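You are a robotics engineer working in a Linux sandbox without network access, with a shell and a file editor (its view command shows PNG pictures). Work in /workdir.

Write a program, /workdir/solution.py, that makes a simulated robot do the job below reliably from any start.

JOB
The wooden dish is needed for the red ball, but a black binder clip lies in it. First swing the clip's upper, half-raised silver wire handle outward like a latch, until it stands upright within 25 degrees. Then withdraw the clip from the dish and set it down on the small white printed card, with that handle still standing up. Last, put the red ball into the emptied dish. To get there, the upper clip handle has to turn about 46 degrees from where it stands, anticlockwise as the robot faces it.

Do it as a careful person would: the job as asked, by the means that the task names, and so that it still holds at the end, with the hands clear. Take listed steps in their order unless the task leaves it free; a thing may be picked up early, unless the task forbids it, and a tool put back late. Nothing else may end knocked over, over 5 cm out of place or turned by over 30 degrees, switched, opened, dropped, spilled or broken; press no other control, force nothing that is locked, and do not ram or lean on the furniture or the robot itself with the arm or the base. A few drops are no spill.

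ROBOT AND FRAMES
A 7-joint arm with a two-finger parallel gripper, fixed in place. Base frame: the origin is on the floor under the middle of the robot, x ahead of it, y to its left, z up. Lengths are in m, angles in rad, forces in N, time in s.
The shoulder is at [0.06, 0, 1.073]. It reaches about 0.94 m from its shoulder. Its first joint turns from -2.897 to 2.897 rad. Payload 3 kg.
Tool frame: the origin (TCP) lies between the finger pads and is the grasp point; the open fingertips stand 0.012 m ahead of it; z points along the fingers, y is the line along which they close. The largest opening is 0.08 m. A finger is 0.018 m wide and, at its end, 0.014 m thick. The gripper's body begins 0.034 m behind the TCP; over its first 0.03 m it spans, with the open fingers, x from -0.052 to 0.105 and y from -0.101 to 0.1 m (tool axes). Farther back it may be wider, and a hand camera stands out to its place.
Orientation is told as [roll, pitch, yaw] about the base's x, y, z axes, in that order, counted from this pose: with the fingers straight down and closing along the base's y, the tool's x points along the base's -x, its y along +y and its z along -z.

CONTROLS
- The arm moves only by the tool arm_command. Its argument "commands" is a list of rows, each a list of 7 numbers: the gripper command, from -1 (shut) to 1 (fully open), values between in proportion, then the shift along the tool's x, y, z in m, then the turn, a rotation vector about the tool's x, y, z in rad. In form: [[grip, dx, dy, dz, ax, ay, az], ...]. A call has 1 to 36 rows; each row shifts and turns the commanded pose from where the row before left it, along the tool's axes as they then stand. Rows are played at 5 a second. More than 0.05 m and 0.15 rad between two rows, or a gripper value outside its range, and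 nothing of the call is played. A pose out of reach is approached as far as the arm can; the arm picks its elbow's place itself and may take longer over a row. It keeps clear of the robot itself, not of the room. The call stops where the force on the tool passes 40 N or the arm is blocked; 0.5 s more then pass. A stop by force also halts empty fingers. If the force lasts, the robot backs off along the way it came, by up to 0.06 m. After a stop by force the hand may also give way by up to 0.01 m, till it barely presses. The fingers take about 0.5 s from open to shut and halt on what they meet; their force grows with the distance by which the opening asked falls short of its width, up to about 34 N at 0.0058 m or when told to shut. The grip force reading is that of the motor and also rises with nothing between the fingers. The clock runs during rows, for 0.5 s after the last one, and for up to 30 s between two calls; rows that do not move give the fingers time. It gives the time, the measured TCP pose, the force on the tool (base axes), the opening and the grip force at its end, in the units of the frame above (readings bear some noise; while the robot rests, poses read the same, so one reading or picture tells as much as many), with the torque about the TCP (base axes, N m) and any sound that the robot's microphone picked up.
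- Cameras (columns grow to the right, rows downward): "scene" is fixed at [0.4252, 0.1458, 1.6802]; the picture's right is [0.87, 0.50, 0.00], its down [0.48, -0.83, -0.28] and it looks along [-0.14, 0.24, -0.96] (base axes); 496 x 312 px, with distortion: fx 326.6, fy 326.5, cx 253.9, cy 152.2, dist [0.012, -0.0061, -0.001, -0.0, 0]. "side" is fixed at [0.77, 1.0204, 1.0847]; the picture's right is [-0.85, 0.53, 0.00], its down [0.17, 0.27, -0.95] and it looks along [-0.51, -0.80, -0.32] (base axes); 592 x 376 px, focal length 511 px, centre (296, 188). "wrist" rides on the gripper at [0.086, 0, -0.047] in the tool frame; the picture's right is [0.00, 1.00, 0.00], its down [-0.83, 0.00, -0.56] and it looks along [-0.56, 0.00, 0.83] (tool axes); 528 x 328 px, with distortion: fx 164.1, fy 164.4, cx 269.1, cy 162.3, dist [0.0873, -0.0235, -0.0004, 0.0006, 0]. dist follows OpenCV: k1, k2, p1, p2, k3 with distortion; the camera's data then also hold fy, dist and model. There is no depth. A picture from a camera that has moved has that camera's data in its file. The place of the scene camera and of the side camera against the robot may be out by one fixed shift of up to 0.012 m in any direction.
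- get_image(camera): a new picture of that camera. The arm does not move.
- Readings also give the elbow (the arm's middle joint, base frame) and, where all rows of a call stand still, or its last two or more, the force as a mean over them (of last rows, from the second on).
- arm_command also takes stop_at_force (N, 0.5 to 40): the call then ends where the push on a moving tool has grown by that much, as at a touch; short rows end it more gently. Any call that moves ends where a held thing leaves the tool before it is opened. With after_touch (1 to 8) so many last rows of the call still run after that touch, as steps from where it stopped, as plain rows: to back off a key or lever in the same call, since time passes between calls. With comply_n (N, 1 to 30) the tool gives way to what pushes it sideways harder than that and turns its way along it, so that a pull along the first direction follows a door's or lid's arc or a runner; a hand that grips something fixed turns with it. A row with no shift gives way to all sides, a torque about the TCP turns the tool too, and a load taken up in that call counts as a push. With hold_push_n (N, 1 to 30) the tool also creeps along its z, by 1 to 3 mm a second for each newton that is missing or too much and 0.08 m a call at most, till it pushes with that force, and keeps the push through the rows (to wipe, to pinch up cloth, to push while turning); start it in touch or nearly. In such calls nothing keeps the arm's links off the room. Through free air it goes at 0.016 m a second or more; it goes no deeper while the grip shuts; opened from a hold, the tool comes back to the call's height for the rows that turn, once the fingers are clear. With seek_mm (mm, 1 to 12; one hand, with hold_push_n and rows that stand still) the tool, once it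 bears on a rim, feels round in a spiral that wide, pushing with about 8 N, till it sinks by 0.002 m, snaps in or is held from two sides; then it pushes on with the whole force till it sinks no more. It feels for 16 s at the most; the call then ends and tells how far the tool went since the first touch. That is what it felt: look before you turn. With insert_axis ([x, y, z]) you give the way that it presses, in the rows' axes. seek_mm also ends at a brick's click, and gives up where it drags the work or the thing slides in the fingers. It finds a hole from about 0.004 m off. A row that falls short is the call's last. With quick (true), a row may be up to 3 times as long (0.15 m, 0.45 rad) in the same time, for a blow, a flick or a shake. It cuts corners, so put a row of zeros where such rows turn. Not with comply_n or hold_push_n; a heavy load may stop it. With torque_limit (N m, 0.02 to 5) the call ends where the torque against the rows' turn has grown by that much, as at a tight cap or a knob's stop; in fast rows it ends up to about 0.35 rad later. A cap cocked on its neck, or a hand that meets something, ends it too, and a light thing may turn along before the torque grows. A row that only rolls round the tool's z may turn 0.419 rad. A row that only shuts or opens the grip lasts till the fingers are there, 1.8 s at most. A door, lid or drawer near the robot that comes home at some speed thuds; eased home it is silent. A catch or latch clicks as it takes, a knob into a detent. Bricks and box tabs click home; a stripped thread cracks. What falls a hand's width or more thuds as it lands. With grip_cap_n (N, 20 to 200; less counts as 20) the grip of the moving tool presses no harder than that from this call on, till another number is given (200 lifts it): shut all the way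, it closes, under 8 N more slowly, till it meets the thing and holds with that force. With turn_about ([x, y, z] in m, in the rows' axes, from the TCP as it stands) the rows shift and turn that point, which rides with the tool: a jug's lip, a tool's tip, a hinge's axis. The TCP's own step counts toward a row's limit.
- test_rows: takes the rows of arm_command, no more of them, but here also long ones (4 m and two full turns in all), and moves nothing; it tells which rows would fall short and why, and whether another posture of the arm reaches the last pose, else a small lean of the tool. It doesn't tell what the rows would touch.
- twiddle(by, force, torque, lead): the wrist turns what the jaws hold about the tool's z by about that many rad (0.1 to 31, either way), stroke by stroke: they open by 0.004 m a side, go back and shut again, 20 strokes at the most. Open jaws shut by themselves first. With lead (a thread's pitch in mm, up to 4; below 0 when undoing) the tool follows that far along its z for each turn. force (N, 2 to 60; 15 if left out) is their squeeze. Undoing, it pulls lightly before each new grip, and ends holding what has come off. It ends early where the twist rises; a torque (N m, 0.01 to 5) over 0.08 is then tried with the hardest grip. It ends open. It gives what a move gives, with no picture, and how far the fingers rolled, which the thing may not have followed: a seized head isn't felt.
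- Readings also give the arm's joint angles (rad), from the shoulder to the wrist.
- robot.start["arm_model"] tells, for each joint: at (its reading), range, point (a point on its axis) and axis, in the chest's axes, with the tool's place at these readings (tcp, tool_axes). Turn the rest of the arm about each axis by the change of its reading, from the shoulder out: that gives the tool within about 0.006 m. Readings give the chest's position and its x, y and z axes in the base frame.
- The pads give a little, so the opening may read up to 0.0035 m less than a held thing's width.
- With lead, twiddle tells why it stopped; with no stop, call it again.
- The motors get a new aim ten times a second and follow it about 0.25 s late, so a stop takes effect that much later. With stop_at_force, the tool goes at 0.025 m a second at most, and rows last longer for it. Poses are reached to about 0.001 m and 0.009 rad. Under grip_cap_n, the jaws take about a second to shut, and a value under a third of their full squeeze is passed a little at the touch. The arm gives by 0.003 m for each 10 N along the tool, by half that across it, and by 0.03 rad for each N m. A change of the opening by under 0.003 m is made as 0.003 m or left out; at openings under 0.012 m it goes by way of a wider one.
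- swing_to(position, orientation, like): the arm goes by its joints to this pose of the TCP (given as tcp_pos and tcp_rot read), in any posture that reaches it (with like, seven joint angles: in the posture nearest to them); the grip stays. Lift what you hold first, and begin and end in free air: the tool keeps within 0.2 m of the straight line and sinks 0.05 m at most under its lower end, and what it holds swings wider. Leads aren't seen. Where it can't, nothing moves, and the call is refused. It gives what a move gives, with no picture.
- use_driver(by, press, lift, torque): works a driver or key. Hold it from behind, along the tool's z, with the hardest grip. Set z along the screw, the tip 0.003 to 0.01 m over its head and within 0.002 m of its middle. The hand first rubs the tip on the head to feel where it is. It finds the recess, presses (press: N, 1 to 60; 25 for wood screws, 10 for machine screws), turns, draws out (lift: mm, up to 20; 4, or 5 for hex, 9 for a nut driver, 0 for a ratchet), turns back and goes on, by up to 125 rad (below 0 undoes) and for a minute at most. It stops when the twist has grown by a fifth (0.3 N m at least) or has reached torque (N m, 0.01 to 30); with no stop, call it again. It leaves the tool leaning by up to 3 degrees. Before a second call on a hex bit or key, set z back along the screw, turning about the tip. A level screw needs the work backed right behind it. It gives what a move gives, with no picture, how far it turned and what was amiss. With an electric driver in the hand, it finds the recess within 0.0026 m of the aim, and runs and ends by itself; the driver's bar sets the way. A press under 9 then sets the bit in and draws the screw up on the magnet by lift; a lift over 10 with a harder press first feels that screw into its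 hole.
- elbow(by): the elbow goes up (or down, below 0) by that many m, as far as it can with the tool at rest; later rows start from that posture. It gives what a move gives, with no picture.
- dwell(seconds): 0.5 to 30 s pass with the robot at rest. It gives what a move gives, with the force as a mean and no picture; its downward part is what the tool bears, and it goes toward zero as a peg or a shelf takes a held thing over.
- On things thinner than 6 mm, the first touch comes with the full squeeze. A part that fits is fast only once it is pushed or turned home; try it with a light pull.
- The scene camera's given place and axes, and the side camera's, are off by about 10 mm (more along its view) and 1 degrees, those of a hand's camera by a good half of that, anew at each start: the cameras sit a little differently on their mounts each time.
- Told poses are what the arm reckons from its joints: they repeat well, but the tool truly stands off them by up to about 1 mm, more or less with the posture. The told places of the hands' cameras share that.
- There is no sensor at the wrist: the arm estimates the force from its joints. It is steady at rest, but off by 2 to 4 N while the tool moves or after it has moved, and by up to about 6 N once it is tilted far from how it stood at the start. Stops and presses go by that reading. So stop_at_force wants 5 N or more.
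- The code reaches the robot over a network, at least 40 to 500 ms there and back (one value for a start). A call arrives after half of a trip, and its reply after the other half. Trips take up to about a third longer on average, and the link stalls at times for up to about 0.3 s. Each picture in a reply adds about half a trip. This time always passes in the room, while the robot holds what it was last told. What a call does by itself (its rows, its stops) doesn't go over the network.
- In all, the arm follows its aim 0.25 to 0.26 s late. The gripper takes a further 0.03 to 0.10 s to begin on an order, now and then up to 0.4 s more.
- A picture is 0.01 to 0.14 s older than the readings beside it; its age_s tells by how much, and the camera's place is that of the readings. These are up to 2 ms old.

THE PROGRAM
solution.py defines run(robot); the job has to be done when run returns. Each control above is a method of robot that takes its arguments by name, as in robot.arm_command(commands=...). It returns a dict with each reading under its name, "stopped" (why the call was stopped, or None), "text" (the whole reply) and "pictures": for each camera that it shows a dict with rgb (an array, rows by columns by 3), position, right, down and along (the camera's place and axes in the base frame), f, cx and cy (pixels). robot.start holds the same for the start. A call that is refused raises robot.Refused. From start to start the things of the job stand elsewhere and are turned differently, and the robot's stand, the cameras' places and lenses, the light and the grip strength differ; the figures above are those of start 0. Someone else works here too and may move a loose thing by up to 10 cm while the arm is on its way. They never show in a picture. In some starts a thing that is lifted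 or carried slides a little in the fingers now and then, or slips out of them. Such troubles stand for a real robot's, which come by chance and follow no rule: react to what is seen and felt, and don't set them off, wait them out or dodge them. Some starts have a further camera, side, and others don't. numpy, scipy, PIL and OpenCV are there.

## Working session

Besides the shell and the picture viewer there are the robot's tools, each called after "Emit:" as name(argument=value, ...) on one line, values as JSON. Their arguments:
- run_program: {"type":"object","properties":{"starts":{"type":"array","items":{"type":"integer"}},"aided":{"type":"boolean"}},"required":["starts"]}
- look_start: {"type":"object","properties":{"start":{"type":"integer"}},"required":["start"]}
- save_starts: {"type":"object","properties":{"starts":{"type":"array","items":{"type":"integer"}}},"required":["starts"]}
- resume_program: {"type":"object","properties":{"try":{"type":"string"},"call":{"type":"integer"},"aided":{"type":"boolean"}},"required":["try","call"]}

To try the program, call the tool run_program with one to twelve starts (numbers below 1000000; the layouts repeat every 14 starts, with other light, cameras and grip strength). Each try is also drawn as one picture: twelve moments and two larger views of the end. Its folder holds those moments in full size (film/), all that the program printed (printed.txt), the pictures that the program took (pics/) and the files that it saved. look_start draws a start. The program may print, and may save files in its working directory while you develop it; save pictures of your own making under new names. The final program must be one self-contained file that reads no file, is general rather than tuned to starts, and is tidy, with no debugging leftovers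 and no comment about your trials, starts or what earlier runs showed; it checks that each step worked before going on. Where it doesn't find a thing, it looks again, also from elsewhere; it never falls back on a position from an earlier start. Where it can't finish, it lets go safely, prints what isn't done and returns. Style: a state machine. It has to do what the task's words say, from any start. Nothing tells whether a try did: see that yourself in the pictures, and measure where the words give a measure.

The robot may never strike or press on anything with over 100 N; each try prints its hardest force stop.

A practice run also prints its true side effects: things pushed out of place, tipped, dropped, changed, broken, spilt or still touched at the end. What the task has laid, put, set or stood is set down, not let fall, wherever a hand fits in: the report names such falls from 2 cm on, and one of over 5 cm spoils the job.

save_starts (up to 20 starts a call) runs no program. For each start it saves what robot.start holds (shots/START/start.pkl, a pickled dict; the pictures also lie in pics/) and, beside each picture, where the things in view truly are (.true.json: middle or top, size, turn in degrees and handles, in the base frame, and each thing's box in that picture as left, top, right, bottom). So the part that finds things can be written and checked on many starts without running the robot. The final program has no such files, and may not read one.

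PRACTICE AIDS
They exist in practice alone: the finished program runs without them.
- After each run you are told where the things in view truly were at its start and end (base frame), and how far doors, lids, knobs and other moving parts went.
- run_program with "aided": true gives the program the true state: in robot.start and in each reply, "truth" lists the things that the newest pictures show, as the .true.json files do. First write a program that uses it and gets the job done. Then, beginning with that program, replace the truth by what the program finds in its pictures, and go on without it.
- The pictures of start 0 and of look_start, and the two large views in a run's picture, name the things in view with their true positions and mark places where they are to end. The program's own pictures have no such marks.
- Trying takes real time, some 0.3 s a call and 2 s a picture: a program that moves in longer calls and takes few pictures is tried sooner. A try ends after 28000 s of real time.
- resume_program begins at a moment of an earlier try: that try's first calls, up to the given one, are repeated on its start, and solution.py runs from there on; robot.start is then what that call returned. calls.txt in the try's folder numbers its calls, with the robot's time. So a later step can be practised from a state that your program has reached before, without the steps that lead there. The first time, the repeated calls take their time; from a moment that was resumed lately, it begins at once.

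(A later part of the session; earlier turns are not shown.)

Emit:
run_program(starts=[200,201,202,203,204,205,206], aided=false)

```text
start 200: the program ran to its end; ended at 167 s after 90 calls; force stops 0; side effects: none; picture: runs/020_start200/film.png
truly, at the start (base frame, m): upper clip handle middle [0.427, 0.591, 0.771], turned to 44.3 degrees (shut 0.0, open 145.0); binder clip middle [0.41, 0.608, 0.76], turned -135.0 degrees; white card middle [0.262, 0.519, 0.75], turned -28.0 degrees; red ball middle [0.616, 0.17, 0.773], turned -135.0 degrees; wooden dish top [0.424, 0.594, 0.754], turned -135.0 degrees; cardboard chute middle [0.388, 0.31, 0.792], turned -135.0 degrees; duct tape roll middle [0.487, 0.229, 0.777], turned -135.0 degrees; left mouse button middle [0.333, 0.141, 0.774], slid to -0.0 (shut 0.0, open 0.001); mouse wheel middle [0.324, 0.132, 0.773], turned to 0.0 degrees (shut 0.0, open 360.0); computer mouse middle [0.308, 0.152, 0.766], turned -143.0 degrees; right mouse button middle [0.312, 0.125, 0.774], slid to -0.0 (shut 0.0, open 0.001); cardboard sheet middle [0.534, 0.276, 0.751], turned -137.0 degrees; brown ball seat middle [0.616, 0.17, 0.755], turned -93.0 degrees; monitor screen middle [0.696, 0.074, 0.95], turned to -0.0 degrees (shut 0.0, open 16.0); lower clip handle middle [0.432, 0.587, 0.755], turned to 0.0 degrees (shut 0.0, open 176.0); wooden dish middle [0.424, 0.594, 0.765], turned -135.0 degrees
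truly, at the end (base frame, m): upper clip handle middle [0.265, 0.523, 0.772], turned to 89.2 degrees (shut 0.0, open 145.0); binder clip middle [0.259, 0.514, 0.757], turned -31.0 degrees; white card middle [0.262, 0.519, 0.75], turned -28.0 degrees; red ball middle [0.424, 0.593, 0.77], turned -11.0 degrees; wooden dish top [0.424, 0.594, 0.754], turned -135.0 degrees; binder clip jaw middle [0.26, 0.515, 0.758], turned to -0.0 degrees (shut 0.0, open 28.0); lower clip handle middle [0.275, 0.541, 0.751], turned to 0.0 degrees (shut 0.0, open 176.0); cardboard chute middle [0.388, 0.31, 0.792], turned -135.0 degrees; wooden dish middle [0.424, 0.594, 0.765], turned -135.0 degrees; computer mouse middle [0.308, 0.152, 0.766], turned -143.0 degrees; duct tape roll middle [0.487, 0.229, 0.777], turned -135.0 degrees; left mouse button middle [0.333, 0.141, 0.774], slid to -0.0 (shut 0.0, open 0.001); mouse wheel middle [0.324, 0.132, 0.773], turned to 0.0 degrees (shut 0.0, open 360.0)
truly, parts that move: upper clip handle turns from 0 (shut) to 145 (open) degrees: 44.3 at the start, 44.2 to 89.6 on the way, 89.2 at the end; left mouse button slides from 0 (shut) to 1 (open) mm: -0 at the start, -0 to -0 on the way, -0 at the end; mouse wheel turns from 0 (shut) to 360 (open) degrees: 0 at the start, 0 to 0 on the way, 0 at the end; right mouse button slides from 0 (shut) to 1 (open) mm: -0 at the start, -0 to -0 on the way, -0 at the end; monitor screen turns from 0 (shut) to 16 (open) degrees: -0 at the start, -0 to -0 on the way, -0 at the end; lower clip handle turns from 0 (shut) to 176 (open) degrees: 0 at the start, 0 to 0.1 on the way, 0 at the end; binder clip jaw turns from 0 (shut) to 28 (open) degrees: -0 at the start, -0 to -0 on the way, -0 at the end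; lamp shade turns from 0 (shut) to -35 (open) degrees: -0 at the start, -0 to -0 on the way, -0 at the end
Done.

start 201: the program ran to its end; ended at 284 s after 134 calls; force stops 0; side effects: none; picture: runs/020_start201/film.png
truly, at the start (base frame, m): upper clip handle middle [0.391, 0.698, 0.771], turned to 44.3 degrees (shut 0.0, open 145.0); binder clip middle [0.375, 0.714, 0.76], turned -135.0 degrees; white card middle [0.211, 0.617, 0.75], turned -3.0 degrees; red ball middle [0.581, 0.276, 0.773], turned -135.0 degrees; wooden dish top [0.389, 0.7, 0.754], turned -135.0 degrees; cardboard chute middle [0.353, 0.416, 0.792], turned -135.0 degrees; computer mouse middle [0.273, 0.258, 0.766], turned -143.0 degrees; right mouse button middle [0.277, 0.231, 0.774], slid to -0.0 (shut 0.0, open 0.001); left mouse button middle [0.297, 0.247, 0.774], slid to -0.0 (shut 0.0, open 0.001)
truly, at the end (base frame, m): upper clip handle middle [0.212, 0.621, 0.772], turned to 89.6 degrees (shut 0.0, open 145.0); binder clip middle [0.212, 0.611, 0.757], turned -1.0 degrees; white card middle [0.211, 0.617, 0.75], turned -3.0 degrees; red ball middle [0.389, 0.7, 0.77], turned -4.0 degrees; wooden dish top [0.388, 0.7, 0.754], turned -135.0 degrees; binder clip jaw middle [0.212, 0.612, 0.758], turned to -0.0 degrees (shut 0.0, open 28.0); lower clip handle middle [0.212, 0.642, 0.751], turned to 0.1 degrees (shut 0.0, open 176.0); cardboard chute middle [0.353, 0.416, 0.792], turned -135.0 degrees; wooden dish middle [0.388, 0.7, 0.765], turned -135.0 degrees; computer mouse middle [0.273, 0.258, 0.766], turned -143.0 degrees; left mouse button middle [0.297, 0.247, 0.774], slid to -0.0 (shut 0.0, open 0.001); duct tape roll middle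 [0.451, 0.335, 0.777], turned -135.0 degrees; right mouse button middle [0.277, 0.231, 0.774], slid to -0.0 (shut 0.0, open 0.001); cardboard sheet middle [0.499, 0.382, 0.751], turned -137.0 degrees
truly, parts that move: upper clip handle turns from 0 (shut) to 145 (open) degrees: 44.3 at the start, 44.2 to 89.9 on the way, 89.6 at the end; right mouse button slides from 0 (shut) to 1 (open) mm: -0 at the start, -0 to -0 on the way, -0 at the end; left mouse button slides from 0 (shut) to 1 (open) mm: -0 at the start, -0 to -0 on the way, -0 at the end; lower clip handle turns from 0 (shut) to 176 (open) degrees: 0 at the start, 0 to 0.2 on the way, 0.1 at the end; binder clip jaw turns from 0 (shut) to 28 (open) degrees: -0 at the start, -0 to -0 on the way, -0 at the end; lamp shade turns from 0 (shut) to -35 (open) degrees: -0 at the start, -0 to -0 on the way, -0 at the end; mouse wheel turns from 0 (shut) to 360 (open) degrees: 0 at the start, 0 to 0 on the way, 0 at the end; monitor screen turns from 0 (shut) to 16 (open) degrees: -0 at the start, -0 to -0 on the way, -0 at the end
carry_clip: a move was stopped: stopped in row 13: the held thing left the tool; the commanded pose is now the measured one
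Done.

start 202: the program ran to its end; ended at 147 s after 91 calls; force stops 0; side effects: none; picture: runs/020_start202/film.png
truly, at the start (base frame, m): upper clip handle middle [0.391, 0.698, 0.771], turned to 44.3 degrees (shut 0.0, open 145.0); binder clip middle [0.374, 0.714, 0.76], turned -135.0 degrees; white card middle [0.266, 0.664, 0.75], turned -81.0 degrees; red ball middle [0.581, 0.276, 0.773], turned -135.0 degrees; wooden dish top [0.389, 0.7, 0.754], turned -135.0 degrees; duct tape roll middle [0.451, 0.335, 0.777], turned -135.0 degrees; left mouse button middle [0.297, 0.247, 0.774], slid to -0.0 (shut 0.0, open 0.001); cardboard chute middle [0.353, 0.416, 0.792], turned -135.0 degrees; mouse wheel middle [0.288, 0.238, 0.773], turned to 0.0 degrees (shut 0.0, open 360.0); right mouse button middle [0.277, 0.231, 0.774], slid to -0.0 (shut 0.0, open 0.001); computer mouse middle [0.272, 0.258, 0.766], turned -143.0 degrees; cardboard sheet middle [0.499, 0.382, 0.751], turned -137.0 degrees; mouse receiver plug middle [0.477, 0.124, 0.767], turned -67.0 degrees; beige computer lid middle [0.525, 0.134, 0.781], turned -157.0 degrees; monitor power button middle [0.534, 0.088, 0.834], slid to -0.0 (shut 0.0, open 0.002); monitor screen middle [0.66, 0.18, 0.95], turned to -0.0 degrees (shut 0.0, open 16.0)
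truly, at the end (base frame, m): upper clip handle middle [0.271, 0.665, 0.772], turned to 88.9 degrees (shut 0.0, open 145.0); binder clip middle [0.261, 0.664, 0.757], turned -81.0 degrees; white card middle [0.266, 0.664, 0.75], turned -81.0 degrees; red ball middle [0.388, 0.698, 0.77], turned -4.0 degrees; wooden dish top [0.389, 0.7, 0.754], turned -135.0 degrees; binder clip jaw middle [0.261, 0.664, 0.758], turned to -0.0 degrees (shut 0.0, open 28.0); lower clip handle middle [0.291, 0.669, 0.751], turned to 0.1 degrees (shut 0.0, open 176.0); wooden dish middle [0.389, 0.7, 0.765], turned -135.0 degrees; cardboard chute middle [0.353, 0.416, 0.792], turned -135.0 degrees; duct tape roll middle [0.451, 0.335, 0.777], turned -135.0 degrees; cardboard sheet middle [0.499, 0.382, 0.751], turned -137.0 degrees; computer mouse middle [0.272, 0.258, 0.766], turned -143.0 degrees; left mouse button middle [0.297, 0.247, 0.774], slid to -0.0 (shut 0.0, open 0.001); right mouse button middle [0.277, 0.231, 0.774], slid to -0.0 (shut 0.0, open 0.001); lamp shade middle [0.651, 0.757, 1.127], turned to -0.0 degrees (shut 0.0, open -35.0)
truly, parts that move: upper clip handle turns from 0 (shut) to 145 (open) degrees: 44.3 at the start, 44.3 to 89.2 on the way, 88.9 at the end; left mouse button slides from 0 (shut) to 1 (open) mm: -0 at the start, -0 to -0 on the way, -0 at the end; mouse wheel turns from 0 (shut) to 360 (open) degrees: 0 at the start, 0 to 0 on the way, 0 at the end; right mouse button slides from 0 (shut) to 1 (open) mm: -0 at the start, -0 to -0 on the way, -0 at the end; monitor power button slides from 0 (shut) to 2 (open) mm: -0 at the start, -0 to -0 on the way, -0 at the end; monitor screen turns from 0 (shut) to 16 (open) degrees: -0 at the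 start, -0 to -0 on the way, -0 at the end; binder clip jaw turns from 0 (shut) to 28 (open) degrees: -0 at the start, -0 to -0 on the way, -0 at the end; lower clip handle turns from 0 (shut) to 176 (open) degrees: 0 at the start, 0 to 0.1 on the way, 0.1 at the end
Done.

start 203: the program ran to its end; ended at 160 s after 90 calls; force stops 0; side effects: none; picture: runs/020_start203/film.png
truly, at the start (base frame, m): upper clip handle middle [0.462, 0.627, 0.771], turned to 44.3 degrees (shut 0.0, open 145.0); binder clip middle [0.445, 0.644, 0.76], turned -135.0 degrees; white card middle [0.159, 0.354, 0.75], turned 70.0 degrees; red ball middle [0.652, 0.205, 0.773], turned -135.0 degrees; wooden dish top [0.459, 0.629, 0.754], turned -135.0 degrees; monitor power button middle [0.605, 0.018, 0.834], slid to -0.0 (shut 0.0, open 0.002); right mouse button middle [0.348, 0.161, 0.774], slid to -0.0 (shut 0.0, open 0.001); mouse wheel middle [0.359, 0.167, 0.773], turned to 0.0 degrees (shut 0.0, open 360.0); left mouse button middle [0.368, 0.176, 0.774], slid to -0.0 (shut 0.0, open 0.001); mouse receiver plug middle [0.548, 0.053, 0.767], turned -67.0 degrees; beige computer lid middle [0.595, 0.063, 0.781], turned -157.0 degrees; computer mouse middle [0.343, 0.188, 0.766], turned -143.0 degrees; green mini computer middle [0.595, 0.063, 0.763], turned -157.0 degrees; duct tape roll middle [0.522, 0.264, 0.777], turned -135.0 degrees; monitor screen middle [0.731, 0.11, 0.95], turned to -0.0 degrees (shut 0.0, open 16.0); card reader lead middle [0.651, -0.043, 0.763]
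truly, at the end (base frame, m): upper clip handle middle [0.163, 0.354, 0.772], turned to 88.4 degrees (shut 0.0, open 145.0); binder clip middle [0.154, 0.358, 0.757], turned -110.0 degrees; white card middle [0.159, 0.354, 0.75], turned 70.0 degrees; red ball middle [0.46, 0.629, 0.77], turned -12.0 degrees; wooden dish top [0.459, 0.629, 0.754], turned -135.0 degrees; binder clip jaw middle [0.154, 0.358, 0.758], turned to -0.0 degrees (shut 0.0, open 28.0); lower clip handle middle [0.183, 0.347, 0.751], turned to 0.2 degrees (shut 0.0, open 176.0); computer mouse middle [0.343, 0.188, 0.766], turned -143.0 degrees; cardboard chute middle [0.424, 0.346, 0.792], turned -135.0 degrees; right mouse button middle [0.348, 0.161, 0.774], slid to -0.0 (shut 0.0, open 0.001); left mouse button middle [0.368, 0.176, 0.774], slid to -0.0 (shut 0.0, open 0.001); duct tape roll middle [0.522, 0.264, 0.777], turned -135.0 degrees
truly, parts that move: upper clip handle turns from 0 (shut) to 145 (open) degrees: 44.3 at the start, 44.1 to 89.1 on the way, 88.4 at the end; monitor power button slides from 0 (shut) to 2 (open) mm: -0 at the start, -0 to -0 on the way, -0 at the end; right mouse button slides from 0 (shut) to 1 (open) mm: -0 at the start, -0 to -0 on the way, -0 at the end; mouse wheel turns from 0 (shut) to 360 (open) degrees: 0 at the start, 0 to 0 on the way, 0 at the end; left mouse button slides from 0 (shut) to 1 (open) mm: -0 at the start, -0 to -0 on the way, -0 at the end; monitor screen turns from 0 (shut) to 16 (open) degrees: -0 at the start, -0 to -0 on the way, -0 at the end; binder clip jaw turns from 0 (shut) to 28 (open) degrees: -0 at the start, -0 to -0 on the way, -0 at the end; lamp shade turns from 0 (shut) to -35 (open) degrees: -0 at the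 start, -0 to -0 on the way, -0 at the end
Done.

start 204: the program ran to its end; ended at 263 s after 140 calls; force stops 0; side effects: none; picture: runs/020_start204/film.png
truly, at the start (base frame, m): upper clip handle middle [0.427, 0.662, 0.771], turned to 44.3 degrees (shut 0.0, open 145.0); binder clip middle [0.41, 0.679, 0.76], turned -135.0 degrees; white card middle [0.168, 0.501, 0.75], turned -28.0 degrees; red ball middle [0.616, 0.24, 0.773], turned -135.0 degrees; wooden dish top [0.424, 0.665, 0.754], turned -135.0 degrees; cardboard chute middle [0.388, 0.381, 0.792], turned -135.0 degrees; duct tape roll middle [0.487, 0.3, 0.777], turned -135.0 degrees; computer mouse middle [0.308, 0.223, 0.766], turned -143.0 degrees; left mouse button middle [0.333, 0.212, 0.774], slid to -0.0 (shut 0.0, open 0.001); wooden dish middle [0.424, 0.665, 0.765], turned -135.0 degrees; lower clip handle middle [0.432, 0.657, 0.755], turned to 0.0 degrees (shut 0.0, open 176.0); mouse wheel middle [0.324, 0.202, 0.773], turned to 0.0 degrees (shut 0.0, open 360.0); binder clip jaw middle [0.41, 0.679, 0.761], turned to -0.0 degrees (shut 0.0, open 28.0); right mouse button middle [0.312, 0.196, 0.774], slid to -0.0 (shut 0.0, open 0.001); cardboard sheet middle [0.534, 0.346, 0.751], turned -137.0 degrees
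truly, at the end (base frame, m): upper clip handle middle [0.164, 0.499, 0.772], turned to 92.1 degrees (shut 0.0, open 145.0); binder clip middle [0.168, 0.507, 0.757], turned 150.0 degrees; white card middle [0.168, 0.501, 0.75], turned -28.0 degrees; red ball middle [0.424, 0.665, 0.77], turned -8.0 degrees; wooden dish top [0.424, 0.665, 0.754], turned -135.0 degrees; binder clip jaw middle [0.168, 0.507, 0.758], turned to -0.0 degrees (shut 0.0, open 28.0); lower clip handle middle [0.153, 0.481, 0.751], turned to 0.0 degrees (shut 0.0, open 176.0); cardboard chute middle [0.388, 0.381, 0.792], turned -135.0 degrees; computer mouse middle [0.308, 0.223, 0.766], turned -143.0 degrees; wooden dish middle [0.424, 0.665, 0.765], turned -135.0 degrees; left mouse button middle [0.333, 0.212, 0.774], slid to -0.0 (shut 0.0, open 0.001); right mouse button middle [0.312, 0.196, 0.774], slid to -0.0 (shut 0.0, open 0.001); mouse wheel middle [0.324, 0.202, 0.773], turned to 0.0 degrees (shut 0.0, open 360.0)
truly, parts that move: upper clip handle turns from 0 (shut) to 145 (open) degrees: 44.3 at the start, 44.2 to 92.1 on the way, 92.1 at the end; left mouse button slides from 0 (shut) to 1 (open) mm: -0 at the start, -0 to -0 on the way, -0 at the end; lower clip handle turns from 0 (shut) to 176 (open) degrees: 0 at the start, 0 to 0.3 on the way, 0 at the end; mouse wheel turns from 0 (shut) to 360 (open) degrees: 0 at the start, 0 to 0 on the way, 0 at the end; binder clip jaw turns from 0 (shut) to 28 (open) degrees: -0 at the start, -0 to -0 on the way, -0 at the end; right mouse button slides from 0 (shut) to 1 (open) mm: -0 at the start, -0 to -0 on the way, -0 at the end; lamp shade turns from 0 (shut) to -35 (open) degrees: -0 at the start, -0 to -0 on the way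, -0 at the end; monitor screen turns from 0 (shut) to 16 (open) degrees: -0 at the start, -0 to -0 on the way, -0 at the end
carry_clip: a move was stopped: stopped in row 9: the held thing left the tool; the commanded pose is now the measured one
Done.

start 205: the program ran to its end; ended at 146 s after 92 calls; force stops 0; side effects: none; picture: runs/020_start205/film.png
truly, at the start (base frame, m): upper clip handle middle [0.391, 0.698, 0.771], turned to 44.3 degrees (shut 0.0, open 145.0); binder clip middle [0.374, 0.714, 0.76], turned -135.0 degrees; white card middle [0.217, 0.695, 0.75], turned 174.0 degrees; red ball middle [0.581, 0.276, 0.773], turned -135.0 degrees; wooden dish top [0.389, 0.7, 0.754], turned -135.0 degrees; duct tape roll middle [0.451, 0.335, 0.777], turned -135.0 degrees; cardboard chute middle [0.353, 0.416, 0.792], turned -135.0 degrees; cardboard sheet middle [0.499, 0.382, 0.751], turned -137.0 degrees; left mouse button middle [0.297, 0.247, 0.774], slid to -0.0 (shut 0.0, open 0.001); brown ball seat middle [0.581, 0.276, 0.755], turned -93.0 degrees; computer mouse middle [0.272, 0.258, 0.766], turned -143.0 degrees; right mouse button middle [0.277, 0.231, 0.774], slid to -0.0 (shut 0.0, open 0.001); monitor screen middle [0.66, 0.18, 0.95], turned to -0.0 degrees (shut 0.0, open 16.0); beige computer lid middle [0.525, 0.134, 0.781], turned -157.0 degrees; mouse receiver plug middle [0.477, 0.124, 0.767], turned -67.0 degrees; monitor power button middle [0.534, 0.088, 0.834], slid to -0.0 (shut 0.0, open 0.002)
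truly, at the end (base frame, m): upper clip handle middle [0.215, 0.702, 0.772], turned to 88.8 degrees (shut 0.0, open 145.0); binder clip middle [0.213, 0.692, 0.757], turned -11.0 degrees; white card middle [0.217, 0.695, 0.75], turned 174.0 degrees; red ball middle [0.39, 0.7, 0.77], turned -5.0 degrees; wooden dish top [0.389, 0.7, 0.754], turned -135.0 degrees; binder clip jaw middle [0.213, 0.692, 0.758], turned to -0.0 degrees (shut 0.0, open 28.0); lower clip handle middle [0.219, 0.722, 0.751], turned to 0.2 degrees (shut 0.0, open 176.0); wooden dish middle [0.389, 0.7, 0.765], turned -135.0 degrees; cardboard chute middle [0.353, 0.416, 0.792], turned -135.0 degrees; duct tape roll middle [0.451, 0.335, 0.777], turned -135.0 degrees
truly, parts that move: upper clip handle turns from 0 (shut) to 145 (open) degrees: 44.3 at the start, 44.1 to 89.3 on the way, 88.8 at the end; left mouse button slides from 0 (shut) to 1 (open) mm: -0 at the start, -0 to -0 on the way, -0 at the end; right mouse button slides from 0 (shut) to 1 (open) mm: -0 at the start, -0 to -0 on the way, -0 at the end; monitor screen turns from 0 (shut) to 16 (open) degrees: -0 at the start, -0 to -0 on the way, -0 at the end; monitor power button slides from 0 (shut) to 2 (open) mm: -0 at the start, -0 to -0 on the way, -0 at the end; lower clip handle turns from 0 (shut) to 176 (open) degrees: 0 at the start, 0 to 0.2 on the way, 0.2 at the end; binder clip jaw turns from 0 (shut) to 28 (open) degrees: -0 at the start, -0 to -0 on the way, -0 at the end; lamp shade turns from 0 (shut) to -35 (open) degrees: -0 at the start, -0 to -0 on the way, -0 at the end
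Done.

start 206: the program ran to its end; ended at 164 s after 100 calls; force stops 0; side effects: none; picture: runs/020_start206/film.png
truly, at the start (base frame, m): upper clip handle middle [0.462, 0.698, 0.771], turned to 44.3 degrees (shut 0.0, open 145.0); binder clip middle [0.445, 0.714, 0.76], turned -135.0 degrees; white card middle [0.124, 0.472, 0.75], turned 49.0 degrees; red ball middle [0.652, 0.276, 0.773], turned -135.0 degrees; wooden dish top [0.459, 0.7, 0.754], turned -135.0 degrees; cardboard chute middle [0.424, 0.416, 0.792], turned -135.0 degrees; computer mouse middle [0.343, 0.259, 0.766], turned -143.0 degrees; left mouse button middle [0.368, 0.247, 0.774], slid to -0.0 (shut 0.0, open 0.001); mouse wheel middle [0.359, 0.238, 0.773], turned to 0.0 degrees (shut 0.0, open 360.0); right mouse button middle [0.348, 0.231, 0.774], slid to -0.0 (shut 0.0, open 0.001); duct tape roll middle [0.522, 0.335, 0.777], turned -135.0 degrees; cardboard sheet middle [0.57, 0.382, 0.751], turned -137.0 degrees; wooden dish middle [0.459, 0.7, 0.765], turned -135.0 degrees; lower clip handle middle [0.467, 0.693, 0.755], turned to 0.0 degrees (shut 0.0, open 176.0); binder clip jaw middle [0.445, 0.714, 0.761], turned to -0.0 degrees (shut 0.0, open 28.0)
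truly, at the end (base frame, m): upper clip handle middle [0.121, 0.478, 0.772], turned to 89.9 degrees (shut 0.0, open 145.0); binder clip middle [0.129, 0.472, 0.757], turned 53.0 degrees; white card middle [0.124, 0.472, 0.75], turned 49.0 degrees; red ball middle [0.459, 0.699, 0.77], turned -9.0 degrees; wooden dish top [0.459, 0.7, 0.754], turned -135.0 degrees; binder clip jaw middle [0.128, 0.472, 0.758], turned to -0.0 degrees (shut 0.0, open 28.0); lower clip handle middle [0.104, 0.491, 0.751], turned to 0.0 degrees (shut 0.0, open 176.0); cardboard chute middle [0.424, 0.416, 0.792], turned -135.0 degrees; computer mouse middle [0.343, 0.259, 0.766], turned -143.0 degrees; right mouse button middle [0.348, 0.231, 0.774], slid to -0.0 (shut 0.0, open 0.001); left mouse button middle [0.368, 0.247, 0.774], slid to -0.0 (shut 0.0, open 0.001)
truly, parts that move: upper clip handle turns from 0 (shut) to 145 (open) degrees: 44.3 at the start, 44.2 to 89.9 on the way, 89.9 at the end; left mouse button slides from 0 (shut) to 1 (open) mm: -0 at the start, -0 to -0 on the way, -0 at the end; mouse wheel turns from 0 (shut) to 360 (open) degrees: 0 at the start, 0 to 0 on the way, 0 at the end; right mouse button slides from 0 (shut) to 1 (open) mm: -0 at the start, -0 to -0 on the way, -0 at the end; lower clip handle turns from 0 (shut) to 176 (open) degrees: 0 at the start, 0 to 0.2 on the way, 0 at the end; binder clip jaw turns from 0 (shut) to 28 (open) degrees: -0 at the start, -0 to -0 on the way, -0 at the end; monitor screen turns from 0 (shut) to 16 (open) degrees: -0 at the start, -0 to -0 on the way, -0 at the end
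Done.
```

View /workdir/runs/020_start204/film.png

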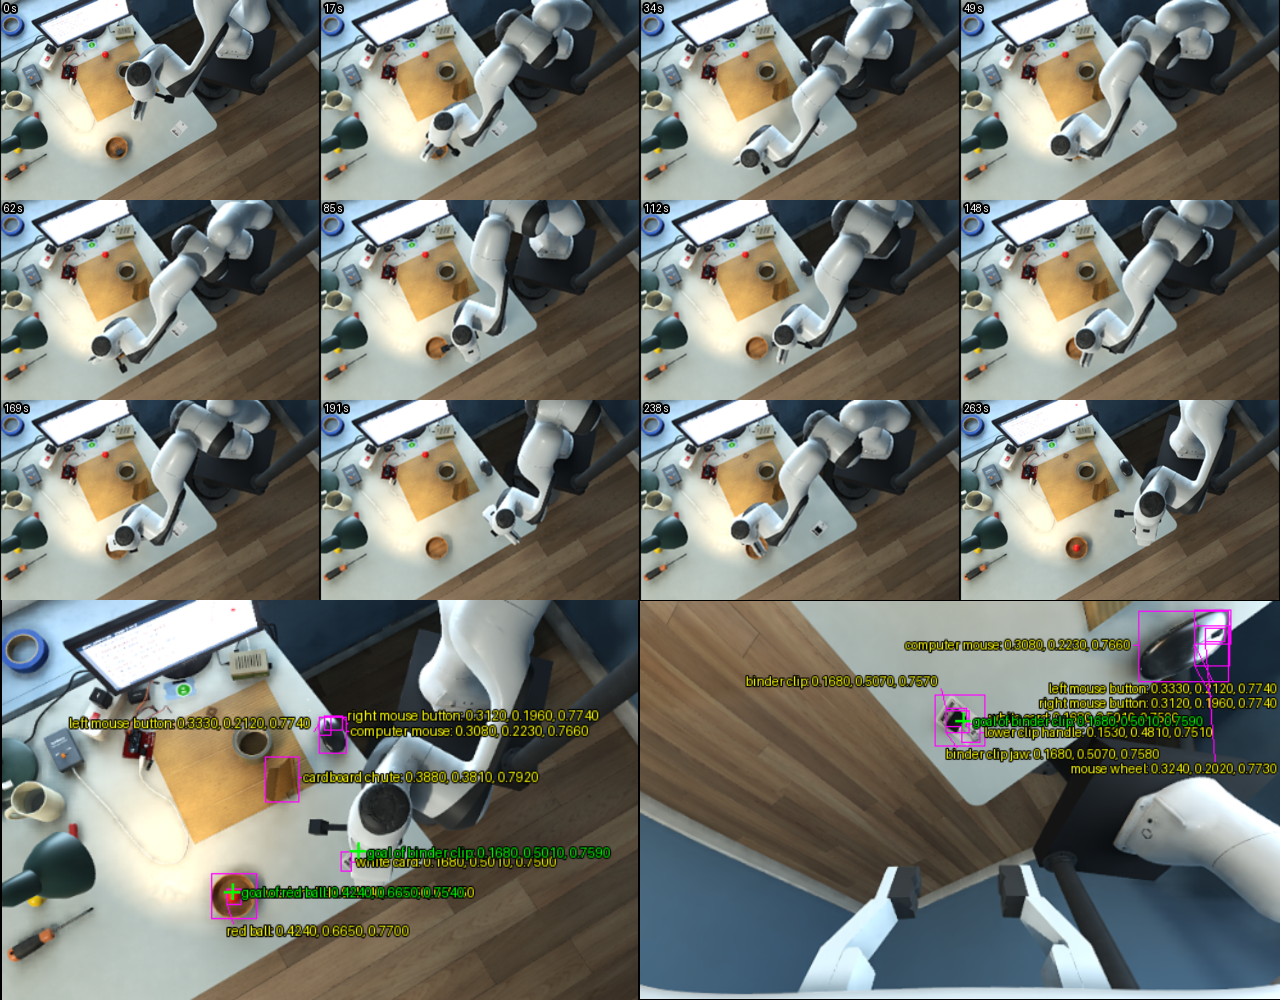

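Emit:
run_program(starts=[207,208,209,210,211,212,213], aided=false)

```text
start 207: the program ran to its end; ended at 149 s after 90 calls; force stops 0; side effects: none; picture: runs/021_start207/film.png
truly, at the start (base frame, m): upper clip handle middle [0.427, 0.662, 0.771], turned to 44.3 degrees (shut 0.0, open 145.0); binder clip middle [0.41, 0.679, 0.76], turned -135.0 degrees; white card middle [0.185, 0.567, 0.75], turned -86.0 degrees; red ball middle [0.616, 0.24, 0.773], turned -135.0 degrees; wooden dish top [0.424, 0.665, 0.754], turned -135.0 degrees; cardboard chute middle [0.388, 0.381, 0.792], turned -135.0 degrees; computer mouse middle [0.308, 0.223, 0.766], turned -143.0 degrees; right mouse button middle [0.312, 0.196, 0.774], slid to -0.0 (shut 0.0, open 0.001); left mouse button middle [0.333, 0.212, 0.774], slid to -0.0 (shut 0.0, open 0.001); duct tape roll middle [0.487, 0.3, 0.777], turned -135.0 degrees; wooden dish middle [0.424, 0.665, 0.765], turned -135.0 degrees; binder clip jaw middle [0.41, 0.679, 0.761], turned to -0.0 degrees (shut 0.0, open 28.0); cardboard sheet middle [0.534, 0.346, 0.751], turned -137.0 degrees; lower clip handle middle [0.432, 0.657, 0.755], turned to 0.0 degrees (shut 0.0, open 176.0)
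truly, at the end (base frame, m): upper clip handle middle [0.181, 0.564, 0.772], turned to 89.9 degrees (shut 0.0, open 145.0); binder clip middle [0.191, 0.566, 0.757], turned 98.0 degrees; white card middle [0.185, 0.567, 0.75], turned -86.0 degrees; red ball middle [0.424, 0.663, 0.77], turned -8.0 degrees; wooden dish top [0.424, 0.665, 0.754], turned -135.0 degrees; binder clip jaw middle [0.19, 0.566, 0.758], turned to -0.0 degrees (shut 0.0, open 28.0); lower clip handle middle [0.16, 0.561, 0.751], turned to 0.0 degrees (shut 0.0, open 176.0); cardboard chute middle [0.388, 0.381, 0.792], turned -135.0 degrees; wooden dish middle [0.424, 0.665, 0.765], turned -135.0 degrees; computer mouse middle [0.308, 0.223, 0.766], turned -143.0 degrees; left mouse button middle [0.333, 0.212, 0.774], slid to -0.0 (shut 0.0, open 0.001); right mouse button middle [0.312, 0.196, 0.774], slid to -0.0 (shut 0.0, open 0.001); duct tape roll middle [0.487, 0.3, 0.777], turned -135.0 degrees
truly, parts that move: upper clip handle turns from 0 (shut) to 145 (open) degrees: 44.3 at the start, 44.3 to 89.9 on the way, 89.9 at the end; right mouse button slides from 0 (shut) to 1 (open) mm: -0 at the start, -0 to -0 on the way, -0 at the end; left mouse button slides from 0 (shut) to 1 (open) mm: -0 at the start, -0 to -0 on the way, -0 at the end; binder clip jaw turns from 0 (shut) to 28 (open) degrees: -0 at the start, -0 to -0 on the way, -0 at the end; lower clip handle turns from 0 (shut) to 176 (open) degrees: 0 at the start, 0 to 0.2 on the way, 0 at the end; lamp shade turns from 0 (shut) to -35 (open) degrees: -0 at the start, -0 to -0 on the way, -0 at the end; mouse wheel turns from 0 (shut) to 360 (open) degrees: 0 at the start, 0 to 0 on the way, 0 at the end; monitor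 screen turns from 0 (shut) to 16 (open) degrees: -0 at the start, -0 to -0 on the way, -0 at the end
Done.

start 208: the program ran to its end; ended at 167 s after 92 calls; force stops 0; side effects: none; picture: runs/021_start208/film.png
truly, at the start (base frame, m): upper clip handle middle [0.391, 0.627, 0.771], turned to 44.3 degrees (shut 0.0, open 145.0); binder clip middle [0.375, 0.644, 0.76], turned -135.0 degrees; white card middle [0.047, 0.419, 0.75], turned 87.0 degrees; red ball middle [0.581, 0.205, 0.773], turned -135.0 degrees; wooden dish top [0.389, 0.629, 0.754], turned -135.0 degrees; cardboard chute middle [0.353, 0.345, 0.792], turned -135.0 degrees; computer mouse middle [0.273, 0.188, 0.766], turned -143.0 degrees; right mouse button middle [0.277, 0.161, 0.774], slid to -0.0 (shut 0.0, open 0.001); left mouse button middle [0.297, 0.176, 0.774], slid to -0.0 (shut 0.0, open 0.001); duct tape roll middle [0.451, 0.264, 0.777], turned -135.0 degrees; binder clip jaw middle [0.375, 0.643, 0.761], turned to -0.0 degrees (shut 0.0, open 28.0); wooden dish middle [0.389, 0.629, 0.765], turned -135.0 degrees; lower clip handle middle [0.396, 0.622, 0.755], turned to 0.0 degrees (shut 0.0, open 176.0)
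truly, at the end (base frame, m): upper clip handle middle [0.041, 0.423, 0.772], turned to 89.6 degrees (shut 0.0, open 145.0); binder clip middle [0.051, 0.42, 0.757], turned 76.0 degrees; white card middle [0.047, 0.419, 0.75], turned 87.0 degrees; red ball middle [0.389, 0.63, 0.77], turned -7.0 degrees; wooden dish top [0.389, 0.629, 0.754], turned -135.0 degrees; binder clip jaw middle [0.051, 0.42, 0.758], turned to -0.0 degrees (shut 0.0, open 28.0); lower clip handle middle [0.021, 0.428, 0.751], turned to 0.0 degrees (shut 0.0, open 176.0); cardboard chute middle [0.353, 0.345, 0.792], turned -135.0 degrees; computer mouse middle [0.273, 0.188, 0.766], turned -143.0 degrees; right mouse button middle [0.277, 0.161, 0.774], slid to -0.0 (shut 0.0, open 0.001); left mouse button middle [0.297, 0.176, 0.774], slid to -0.0 (shut 0.0, open 0.001)
truly, parts that move: upper clip handle turns from 0 (shut) to 145 (open) degrees: 44.3 at the start, 44.3 to 89.6 on the way, 89.6 at the end; right mouse button slides from 0 (shut) to 1 (open) mm: -0 at the start, -0 to -0 on the way, -0 at the end; left mouse button slides from 0 (shut) to 1 (open) mm: -0 at the start, -0 to -0 on the way, -0 at the end; binder clip jaw turns from 0 (shut) to 28 (open) degrees: -0 at the start, -0 to -0 on the way, -0 at the end; lower clip handle turns from 0 (shut) to 176 (open) degrees: 0 at the start, 0 to 0.2 on the way, 0 at the end; mouse wheel turns from 0 (shut) to 360 (open) degrees: 0 at the start, 0 to 0 on the way, 0 at the end; monitor screen turns from 0 (shut) to 16 (open) degrees: -0 at the start, -0 to -0 on the way, -0 at the end
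Done.

start 209: the program ran to its end; ended at 153 s after 90 calls; force stops 0; side effects: none; picture: runs/021_start209/film.png
truly, at the start (base frame, m): upper clip handle middle [0.391, 0.698, 0.771], turned to 44.3 degrees (shut 0.0, open 145.0); binder clip middle [0.374, 0.714, 0.76], turned -135.0 degrees; white card middle [0.241, 0.448, 0.75], turned 70.0 degrees; red ball middle [0.581, 0.276, 0.773], turned -135.0 degrees; wooden dish top [0.389, 0.7, 0.754], turned -135.0 degrees; cardboard chute middle [0.353, 0.416, 0.792], turned -135.0 degrees; left mouse button middle [0.297, 0.247, 0.774], slid to -0.0 (shut 0.0, open 0.001); mouse wheel middle [0.288, 0.238, 0.773], turned to 0.0 degrees (shut 0.0, open 360.0); right mouse button middle [0.277, 0.231, 0.774], slid to -0.0 (shut 0.0, open 0.001); computer mouse middle [0.272, 0.258, 0.766], turned -143.0 degrees; duct tape roll middle [0.451, 0.335, 0.777], turned -135.0 degrees; cardboard sheet middle [0.499, 0.382, 0.751], turned -137.0 degrees; mouse receiver plug middle [0.477, 0.124, 0.767], turned -67.0 degrees; beige computer lid middle [0.525, 0.134, 0.781], turned -157.0 degrees; monitor power button middle [0.534, 0.088, 0.834], slid to -0.0 (shut 0.0, open 0.002); brown ball seat middle [0.581, 0.276, 0.755], turned -93.0 degrees
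truly, at the end (base frame, m): upper clip handle middle [0.248, 0.447, 0.772], turned to 88.4 degrees (shut 0.0, open 145.0); binder clip middle [0.238, 0.451, 0.757], turned -110.0 degrees; white card middle [0.241, 0.448, 0.75], turned 70.0 degrees; red ball middle [0.389, 0.701, 0.77], turned -5.0 degrees; wooden dish top [0.389, 0.7, 0.754], turned -135.0 degrees; cardboard chute middle [0.353, 0.416, 0.792], turned -135.0 degrees; binder clip jaw middle [0.238, 0.451, 0.758], turned to -0.0 degrees (shut 0.0, open 28.0); lower clip handle middle [0.267, 0.44, 0.751], turned to 0.2 degrees (shut 0.0, open 176.0); computer mouse middle [0.272, 0.258, 0.766], turned -143.0 degrees; left mouse button middle [0.297, 0.247, 0.774], slid to -0.0 (shut 0.0, open 0.001); right mouse button middle [0.277, 0.231, 0.774], slid to -0.0 (shut 0.0, open 0.001); duct tape roll middle [0.451, 0.335, 0.777], turned -135.0 degrees; cardboard sheet middle [0.499, 0.382, 0.751], turned -137.0 degrees; wooden dish middle [0.389, 0.7, 0.765], turned -135.0 degrees; brown ball seat middle [0.583, 0.277, 0.755], turned -93.0 degrees
truly, parts that move: upper clip handle turns from 0 (shut) to 145 (open) degrees: 44.3 at the start, 44.2 to 89 on the way, 88.4 at the end; left mouse button slides from 0 (shut) to 1 (open) mm: -0 at the start, -0 to -0 on the way, -0 at the end; mouse wheel turns from 0 (shut) to 360 (open) degrees: 0 at the start, 0 to 0 on the way, 0 at the end; right mouse button slides from 0 (shut) to 1 (open) mm: -0 at the start, -0 to -0 on the way, -0 at the end; monitor power button slides from 0 (shut) to 2 (open) mm: -0 at the start, -0 to -0 on the way, -0 at the end; lower clip handle turns from 0 (shut) to 176 (open) degrees: 0 at the start, 0 to 0.2 on the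 way, 0.2 at the end; binder clip jaw turns from 0 (shut) to 28 (open) degrees: -0 at the start, -0 to -0 on the way, -0 at the end; monitor screen turns from 0 (shut) to 16 (open) degrees: -0 at the start, -0 to -0 on the way, -0 at the end
Done.

start 210: the program ran to its end; ended at 157 s after 90 calls; force stops 0; side effects: none; picture: runs/021_start210/film.png
truly, at the start (base frame, m): upper clip handle middle [0.462, 0.627, 0.771], turned to 44.3 degrees (shut 0.0, open 145.0); white card middle [0.24, 0.412, 0.75], turned -149.0 degrees; red ball middle [0.652, 0.205, 0.773], turned -135.0 degrees; wooden dish top [0.46, 0.629, 0.754], turned -135.0 degrees; cardboard chute middle [0.424, 0.345, 0.792], turned -135.0 degrees; computer mouse middle [0.343, 0.188, 0.766], turned -143.0 degrees
truly, at the end (base frame, m): upper clip handle middle [0.244, 0.409, 0.772], turned to 89.5 degrees (shut 0.0, open 145.0); binder clip middle [0.237, 0.416, 0.757], turned -135.0 degrees; white card middle [0.24, 0.412, 0.75], turned -149.0 degrees; red ball middle [0.46, 0.628, 0.77], turned -12.0 degrees; wooden dish top [0.46, 0.629, 0.754], turned -135.0 degrees; binder clip jaw middle [0.237, 0.416, 0.758], turned to -0.0 degrees (shut 0.0, open 28.0); lower clip handle middle [0.259, 0.394, 0.751], turned to 0.0 degrees (shut 0.0, open 176.0); cardboard chute middle [0.424, 0.345, 0.792], turned -135.0 degrees; computer mouse middle [0.343, 0.188, 0.766], turned -143.0 degrees; left mouse button middle [0.368, 0.176, 0.774], slid to -0.0 (shut 0.0, open 0.001); right mouse button middle [0.348, 0.161, 0.774], slid to -0.0 (shut 0.0, open 0.001); duct tape roll middle [0.522, 0.264, 0.777], turned -135.0 degrees; wooden dish middle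 [0.46, 0.629, 0.765], turned -135.0 degrees; cardboard sheet middle [0.57, 0.311, 0.751], turned -137.0 degrees
truly, parts that move: upper clip handle turns from 0 (shut) to 145 (open) degrees: 44.3 at the start, 44.2 to 89.5 on the way, 89.5 at the end; binder clip jaw turns from 0 (shut) to 28 (open) degrees: -0 at the start, -0 to -0 on the way, -0 at the end; lower clip handle turns from 0 (shut) to 176 (open) degrees: 0 at the start, 0 to 0.1 on the way, 0 at the end; left mouse button slides from 0 (shut) to 1 (open) mm: -0 at the start, -0 to -0 on the way, -0 at the end; right mouse button slides from 0 (shut) to 1 (open) mm: -0 at the start, -0 to -0 on the way, -0 at the end; lamp shade turns from 0 (shut) to -35 (open) degrees: -0 at the start, -0 to -0 on the way, -0 at the end; mouse wheel turns from 0 (shut) to 360 (open) degrees: 0 at the start, 0 to 0 on the way, 0 at the end; monitor screen turns from 0 (shut) to 16 (open) degrees: -0 at the start, -0 to -0 on the way, -0 at the end
Done.

start 211: the program ran to its end; ended at 177 s after 94 calls; force stops 0; side effects: none; picture: runs/021_start211/film.png
truly, at the start (base frame, m): upper clip handle middle [0.497, 0.662, 0.771], turned to 44.3 degrees (shut 0.0, open 145.0); binder clip middle [0.481, 0.679, 0.76], turned -135.0 degrees; white card middle [0.541, 0.555, 0.75], turned -52.0 degrees; red ball middle [0.687, 0.24, 0.773], turned -135.0 degrees; wooden dish top [0.495, 0.665, 0.754], turned -135.0 degrees; right mouse button middle [0.383, 0.196, 0.774], slid to -0.0 (shut 0.0, open 0.001); mouse wheel middle [0.394, 0.202, 0.773], turned to 0.0 degrees (shut 0.0, open 360.0); left mouse button middle [0.404, 0.212, 0.774], slid to -0.0 (shut 0.0, open 0.001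); monitor power button middle [0.64, 0.053, 0.834], slid to -0.0 (shut 0.0, open 0.002); mouse receiver plug middle [0.583, 0.089, 0.767], turned -67.0 degrees; computer mouse middle [0.379, 0.223, 0.766], turned -143.0 degrees; beige computer lid middle [0.631, 0.098, 0.781], turned -157.0 degrees; green mini computer middle [0.631, 0.098, 0.763], turned -157.0 degrees; duct tape roll middle [0.557, 0.3, 0.777], turned -135.0 degrees; monitor screen middle [0.766, 0.145, 0.95], turned to -0.0 degrees (shut 0.0, open 16.0); video plug middle [0.671, 0.077, 0.766], turned 23.0 degrees
truly, at the end (base frame, m): upper clip handle middle [0.535, 0.555, 0.772], turned to 88.7 degrees (shut 0.0, open 145.0); binder clip middle [0.543, 0.562, 0.757], turned 130.0 degrees; white card middle [0.541, 0.555, 0.75], turned -52.0 degrees; red ball middle [0.494, 0.664, 0.77], turned -12.0 degrees; wooden dish top [0.495, 0.665, 0.754], turned -135.0 degrees; binder clip jaw middle [0.543, 0.561, 0.758], turned to -0.0 degrees (shut 0.0, open 28.0); lower clip handle middle [0.519, 0.542, 0.751], turned to 0.1 degrees (shut 0.0, open 176.0); cardboard chute middle [0.459, 0.381, 0.792], turned -135.0 degrees; wooden dish middle [0.495, 0.665, 0.765], turned -135.0 degrees; duct tape roll middle [0.557, 0.3, 0.777], turned -135.0 degrees; cardboard sheet middle [0.605, 0.346, 0.751], turned -137.0 degrees; lamp shade middle [0.758, 0.721, 1.127], turned to -0.0 degrees (shut 0.0, open -35.0); white power cable middle [0.77, 0.544, 0.753]; left mouse button middle [0.404, 0.212, 0.774], slid to -0.0 (shut 0.0, open 0.001); computer mouse middle [0.379, 0.223, 0.766], turned -143.0 degrees; mouse wheel middle [0.394, 0.202, 0.773], turned to 0.0 degrees (shut 0.0, open 360.0)
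truly, parts that move: upper clip handle turns from 0 (shut) to 145 (open) degrees: 44.3 at the start, 44.2 to 88.7 on the way, 88.7 at the end; right mouse button slides from 0 (shut) to 1 (open) mm: -0 at the start, -0 to -0 on the way, -0 at the end; mouse wheel turns from 0 (shut) to 360 (open) degrees: 0 at the start, 0 to 0 on the way, 0 at the end; left mouse button slides from 0 (shut) to 1 (open) mm: -0 at the start, -0 to -0 on the way, -0 at the end; monitor power button slides from 0 (shut) to 2 (open) mm: -0 at the start, -0 to -0 on the way, -0 at the end; monitor screen turns from 0 (shut) to 16 (open) degrees: -0 at the start, -0 to -0 on the way, -0 at the end; binder clip jaw turns from 0 (shut) to 28 (open) degrees: -0 at the start, -0 to -0 on the way, -0 at the end; lower clip handle turns from 0 (shut) to 176 (open) degrees: 0 at the start, 0 to 0.2 on the way, 0.1 at the end
Done.

start 212: the program ran to its end; ended at 313 s after 155 calls; force stops 0; side effects: none; picture: runs/021_start212/film.png
truly, at the start (base frame, m): white card middle [0.177, 0.29, 0.75], turned -100.0 degrees; red ball middle [0.616, 0.17, 0.773], turned -135.0 degrees; wooden dish top [0.424, 0.594, 0.754], turned -135.0 degrees; cardboard chute middle [0.388, 0.31, 0.792], turned -135.0 degrees; computer mouse middle [0.308, 0.152, 0.766], turned -143.0 degrees; left mouse button middle [0.333, 0.141, 0.774], slid to -0.0 (shut 0.0, open 0.001); right mouse button middle [0.312, 0.125, 0.774], slid to -0.0 (shut 0.0, open 0.001)
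truly, at the end (base frame, m): white card middle [0.177, 0.29, 0.75], turned -100.0 degrees; red ball middle [0.624, 0.173, 0.773], turned -135.0 degrees; wooden dish top [0.424, 0.594, 0.754], turned -135.0 degrees; monitor screen middle [0.696, 0.074, 0.95], turned to -0.0 degrees (shut 0.0, open 16.0); monitor power button middle [0.569, -0.018, 0.834], slid to -0.0 (shut 0.0, open 0.002); duct tape roll middle [0.487, 0.229, 0.777], turned -135.0 degrees; beige computer lid middle [0.56, 0.028, 0.781], turned -157.0 degrees; brown ball seat middle [0.624, 0.173, 0.755], turned -92.0 degrees; monitor middle [0.73, 0.05, 0.852], turned -138.0 degrees; brown jumper wire middle [0.762, 0.242, 0.809]; red jumper wire middle [0.765, 0.244, 0.809]; green mini computer middle [0.56, 0.028, 0.763], turned -157.0 degrees; red jumper wire middle [0.744, 0.226, 0.783]; cardboard sheet middle [0.535, 0.276, 0.751], turned -137.0 degrees; foil sachet middle [0.715, 0.133, 0.753]; computer power lead middle [0.687, 0.001, 0.775]
truly, parts that move: left mouse button slides from 0 (shut) to 1 (open) mm: -0 at the start, -0 to -0 on the way, -0 at the end; right mouse button slides from 0 (shut) to 1 (open) mm: -0 at the start, -0 to -0 on the way, -0 at the end; binder clip jaw turns from 0 (shut) to 28 (open) degrees: -0 at the start, -0 to -0 on the way, -0 at the end; lamp shade turns from 0 (shut) to -35 (open) degrees: -0 at the start, -0 to -0 on the way, -0 at the end; lower clip handle turns from 0 (shut) to 176 (open) degrees: 0 at the start, 0 to 0.2 on the way, 0.2 at the end; upper clip handle turns from 0 (shut) to 145 (open) degrees: 44.3 at the start, 44.2 to 89 on the way, 88.3 at the end; mouse wheel turns from 0 (shut) to 360 (open) degrees: 0 at the start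, 0 to 0 on the way, 0 at the end; monitor screen turns from 0 (shut) to 16 (open) degrees: -0 at the start, -0 to -0 on the way, -0 at the end
carry_ball: the dish is out of reach
carry_ball: the dish is out of reach
carry_ball: the dish is out of reach
carry_ball: the dish is out of reach
carry_ball: the dish is out of reach
Not done: putting the ball into the dish

start 213: the program ran to its end; ended at 155 s after 92 calls; force stops 0; side effects: none; picture: runs/021_start213/film.png
truly, at the start (base frame, m): upper clip handle middle [0.497, 0.662, 0.771], turned to 44.3 degrees (shut 0.0, open 145.0); binder clip middle [0.481, 0.679, 0.76], turned -135.0 degrees; white card middle [0.341, 0.516, 0.75], turned 168.0 degrees; red ball middle [0.687, 0.24, 0.773], turned -135.0 degrees; wooden dish top [0.495, 0.665, 0.754], turned -135.0 degrees; cardboard chute middle [0.459, 0.381, 0.792], turned -135.0 degrees; computer mouse middle [0.379, 0.223, 0.766], turned -143.0 degrees; binder clip jaw middle [0.481, 0.679, 0.761], turned to -0.0 degrees (shut 0.0, open 28.0); left mouse button middle [0.404, 0.212, 0.774], slid to -0.0 (shut 0.0, open 0.001); right mouse button middle [0.383, 0.196, 0.774], slid to -0.0 (shut 0.0, open 0.001); wooden dish middle [0.495, 0.665, 0.765], turned -135.0 degrees; mouse wheel middle [0.394, 0.203, 0.773], turned to 0.0 degrees (shut 0.0, open 360.0)
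truly, at the end (base frame, m): upper clip handle middle [0.343, 0.521, 0.772], turned to 86.2 degrees (shut 0.0, open 145.0); binder clip middle [0.341, 0.51, 0.757], turned -10.0 degrees; white card middle [0.341, 0.516, 0.75], turned 168.0 degrees; red ball middle [0.494, 0.665, 0.77], turned -13.0 degrees; wooden dish top [0.495, 0.665, 0.754], turned -135.0 degrees; binder clip jaw middle [0.341, 0.51, 0.758], turned to -0.0 degrees (shut 0.0, open 28.0); lower clip handle middle [0.346, 0.54, 0.751], turned to 0.0 degrees (shut 0.0, open 176.0); cardboard chute middle [0.459, 0.381, 0.792], turned -135.0 degrees; wooden dish middle [0.495, 0.665, 0.765], turned -135.0 degrees; computer mouse middle [0.379, 0.223, 0.766], turned -143.0 degrees; left mouse button middle [0.404, 0.212, 0.774], slid to -0.0 (shut 0.0, open 0.001); mouse wheel middle [0.394, 0.203, 0.773], turned to 0.0 degrees (shut 0.0, open 360.0); right mouse button middle [0.383, 0.196, 0.774], slid to -0.0 (shut 0.0, open 0.001); duct tape roll middle [0.557, 0.3, 0.777], turned -135.0 degrees; cardboard sheet middle [0.605, 0.346, 0.751], turned -137.0 degrees
truly, parts that move: upper clip handle turns from 0 (shut) to 145 (open) degrees: 44.3 at the start, 44.3 to 86.2 on the way, 86.2 at the end; binder clip jaw turns from 0 (shut) to 28 (open) degrees: -0 at the start, -0 to -0 on the way, -0 at the end; left mouse button slides from 0 (shut) to 1 (open) mm: -0 at the start, -0 to -0 on the way, -0 at the end; right mouse button slides from 0 (shut) to 1 (open) mm: -0 at the start, -0 to -0 on the way, -0 at the end; mouse wheel turns from 0 (shut) to 360 (open) degrees: 0 at the start, 0 to 0 on the way, 0 at the end; lamp shade turns from 0 (shut) to -35 (open) degrees: -0 at the start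, -0 to -0 on the way, -0 at the end; lower clip handle turns from 0 (shut) to 176 (open) degrees: 0 at the start, 0 to 0.1 on the way, 0 at the end; monitor screen turns from 0 (shut) to 16 (open) degrees: -0 at the start, -0 to -0 on the way, -0 at the end
Done.
```

```bash
cd /workdir; ls runs/021_start212; sed -n 78,100p runs/021_start212/calls.txt | cut -c1-260
```

```text
calls.txt
film
film.png
pics
printed.txt
solution.py
78 146.5 s arm_command
79 148.1 s arm_command
80 151.4 s arm_command
81 151.6 s get_image
82 153.6 s arm_command
83 153.8 s test_rows
84 157.8 s arm_command
85 158.0 s get_image
86 162.0 s arm_command
87 163.9 s arm_command
88 168.2 s arm_command
89 168.4 s test_rows
90 168.6 s test_rows
91 168.8 s test_rows
92 169.0 s test_rows
93 176.9 s arm_command
94 182.7 s arm_command
95 183.8 s arm_command
96 186.3 s arm_command
97 187.3 s arm_command
98 189.1 s arm_command
99 192.4 s arm_command
100 192.6 s get_image
```

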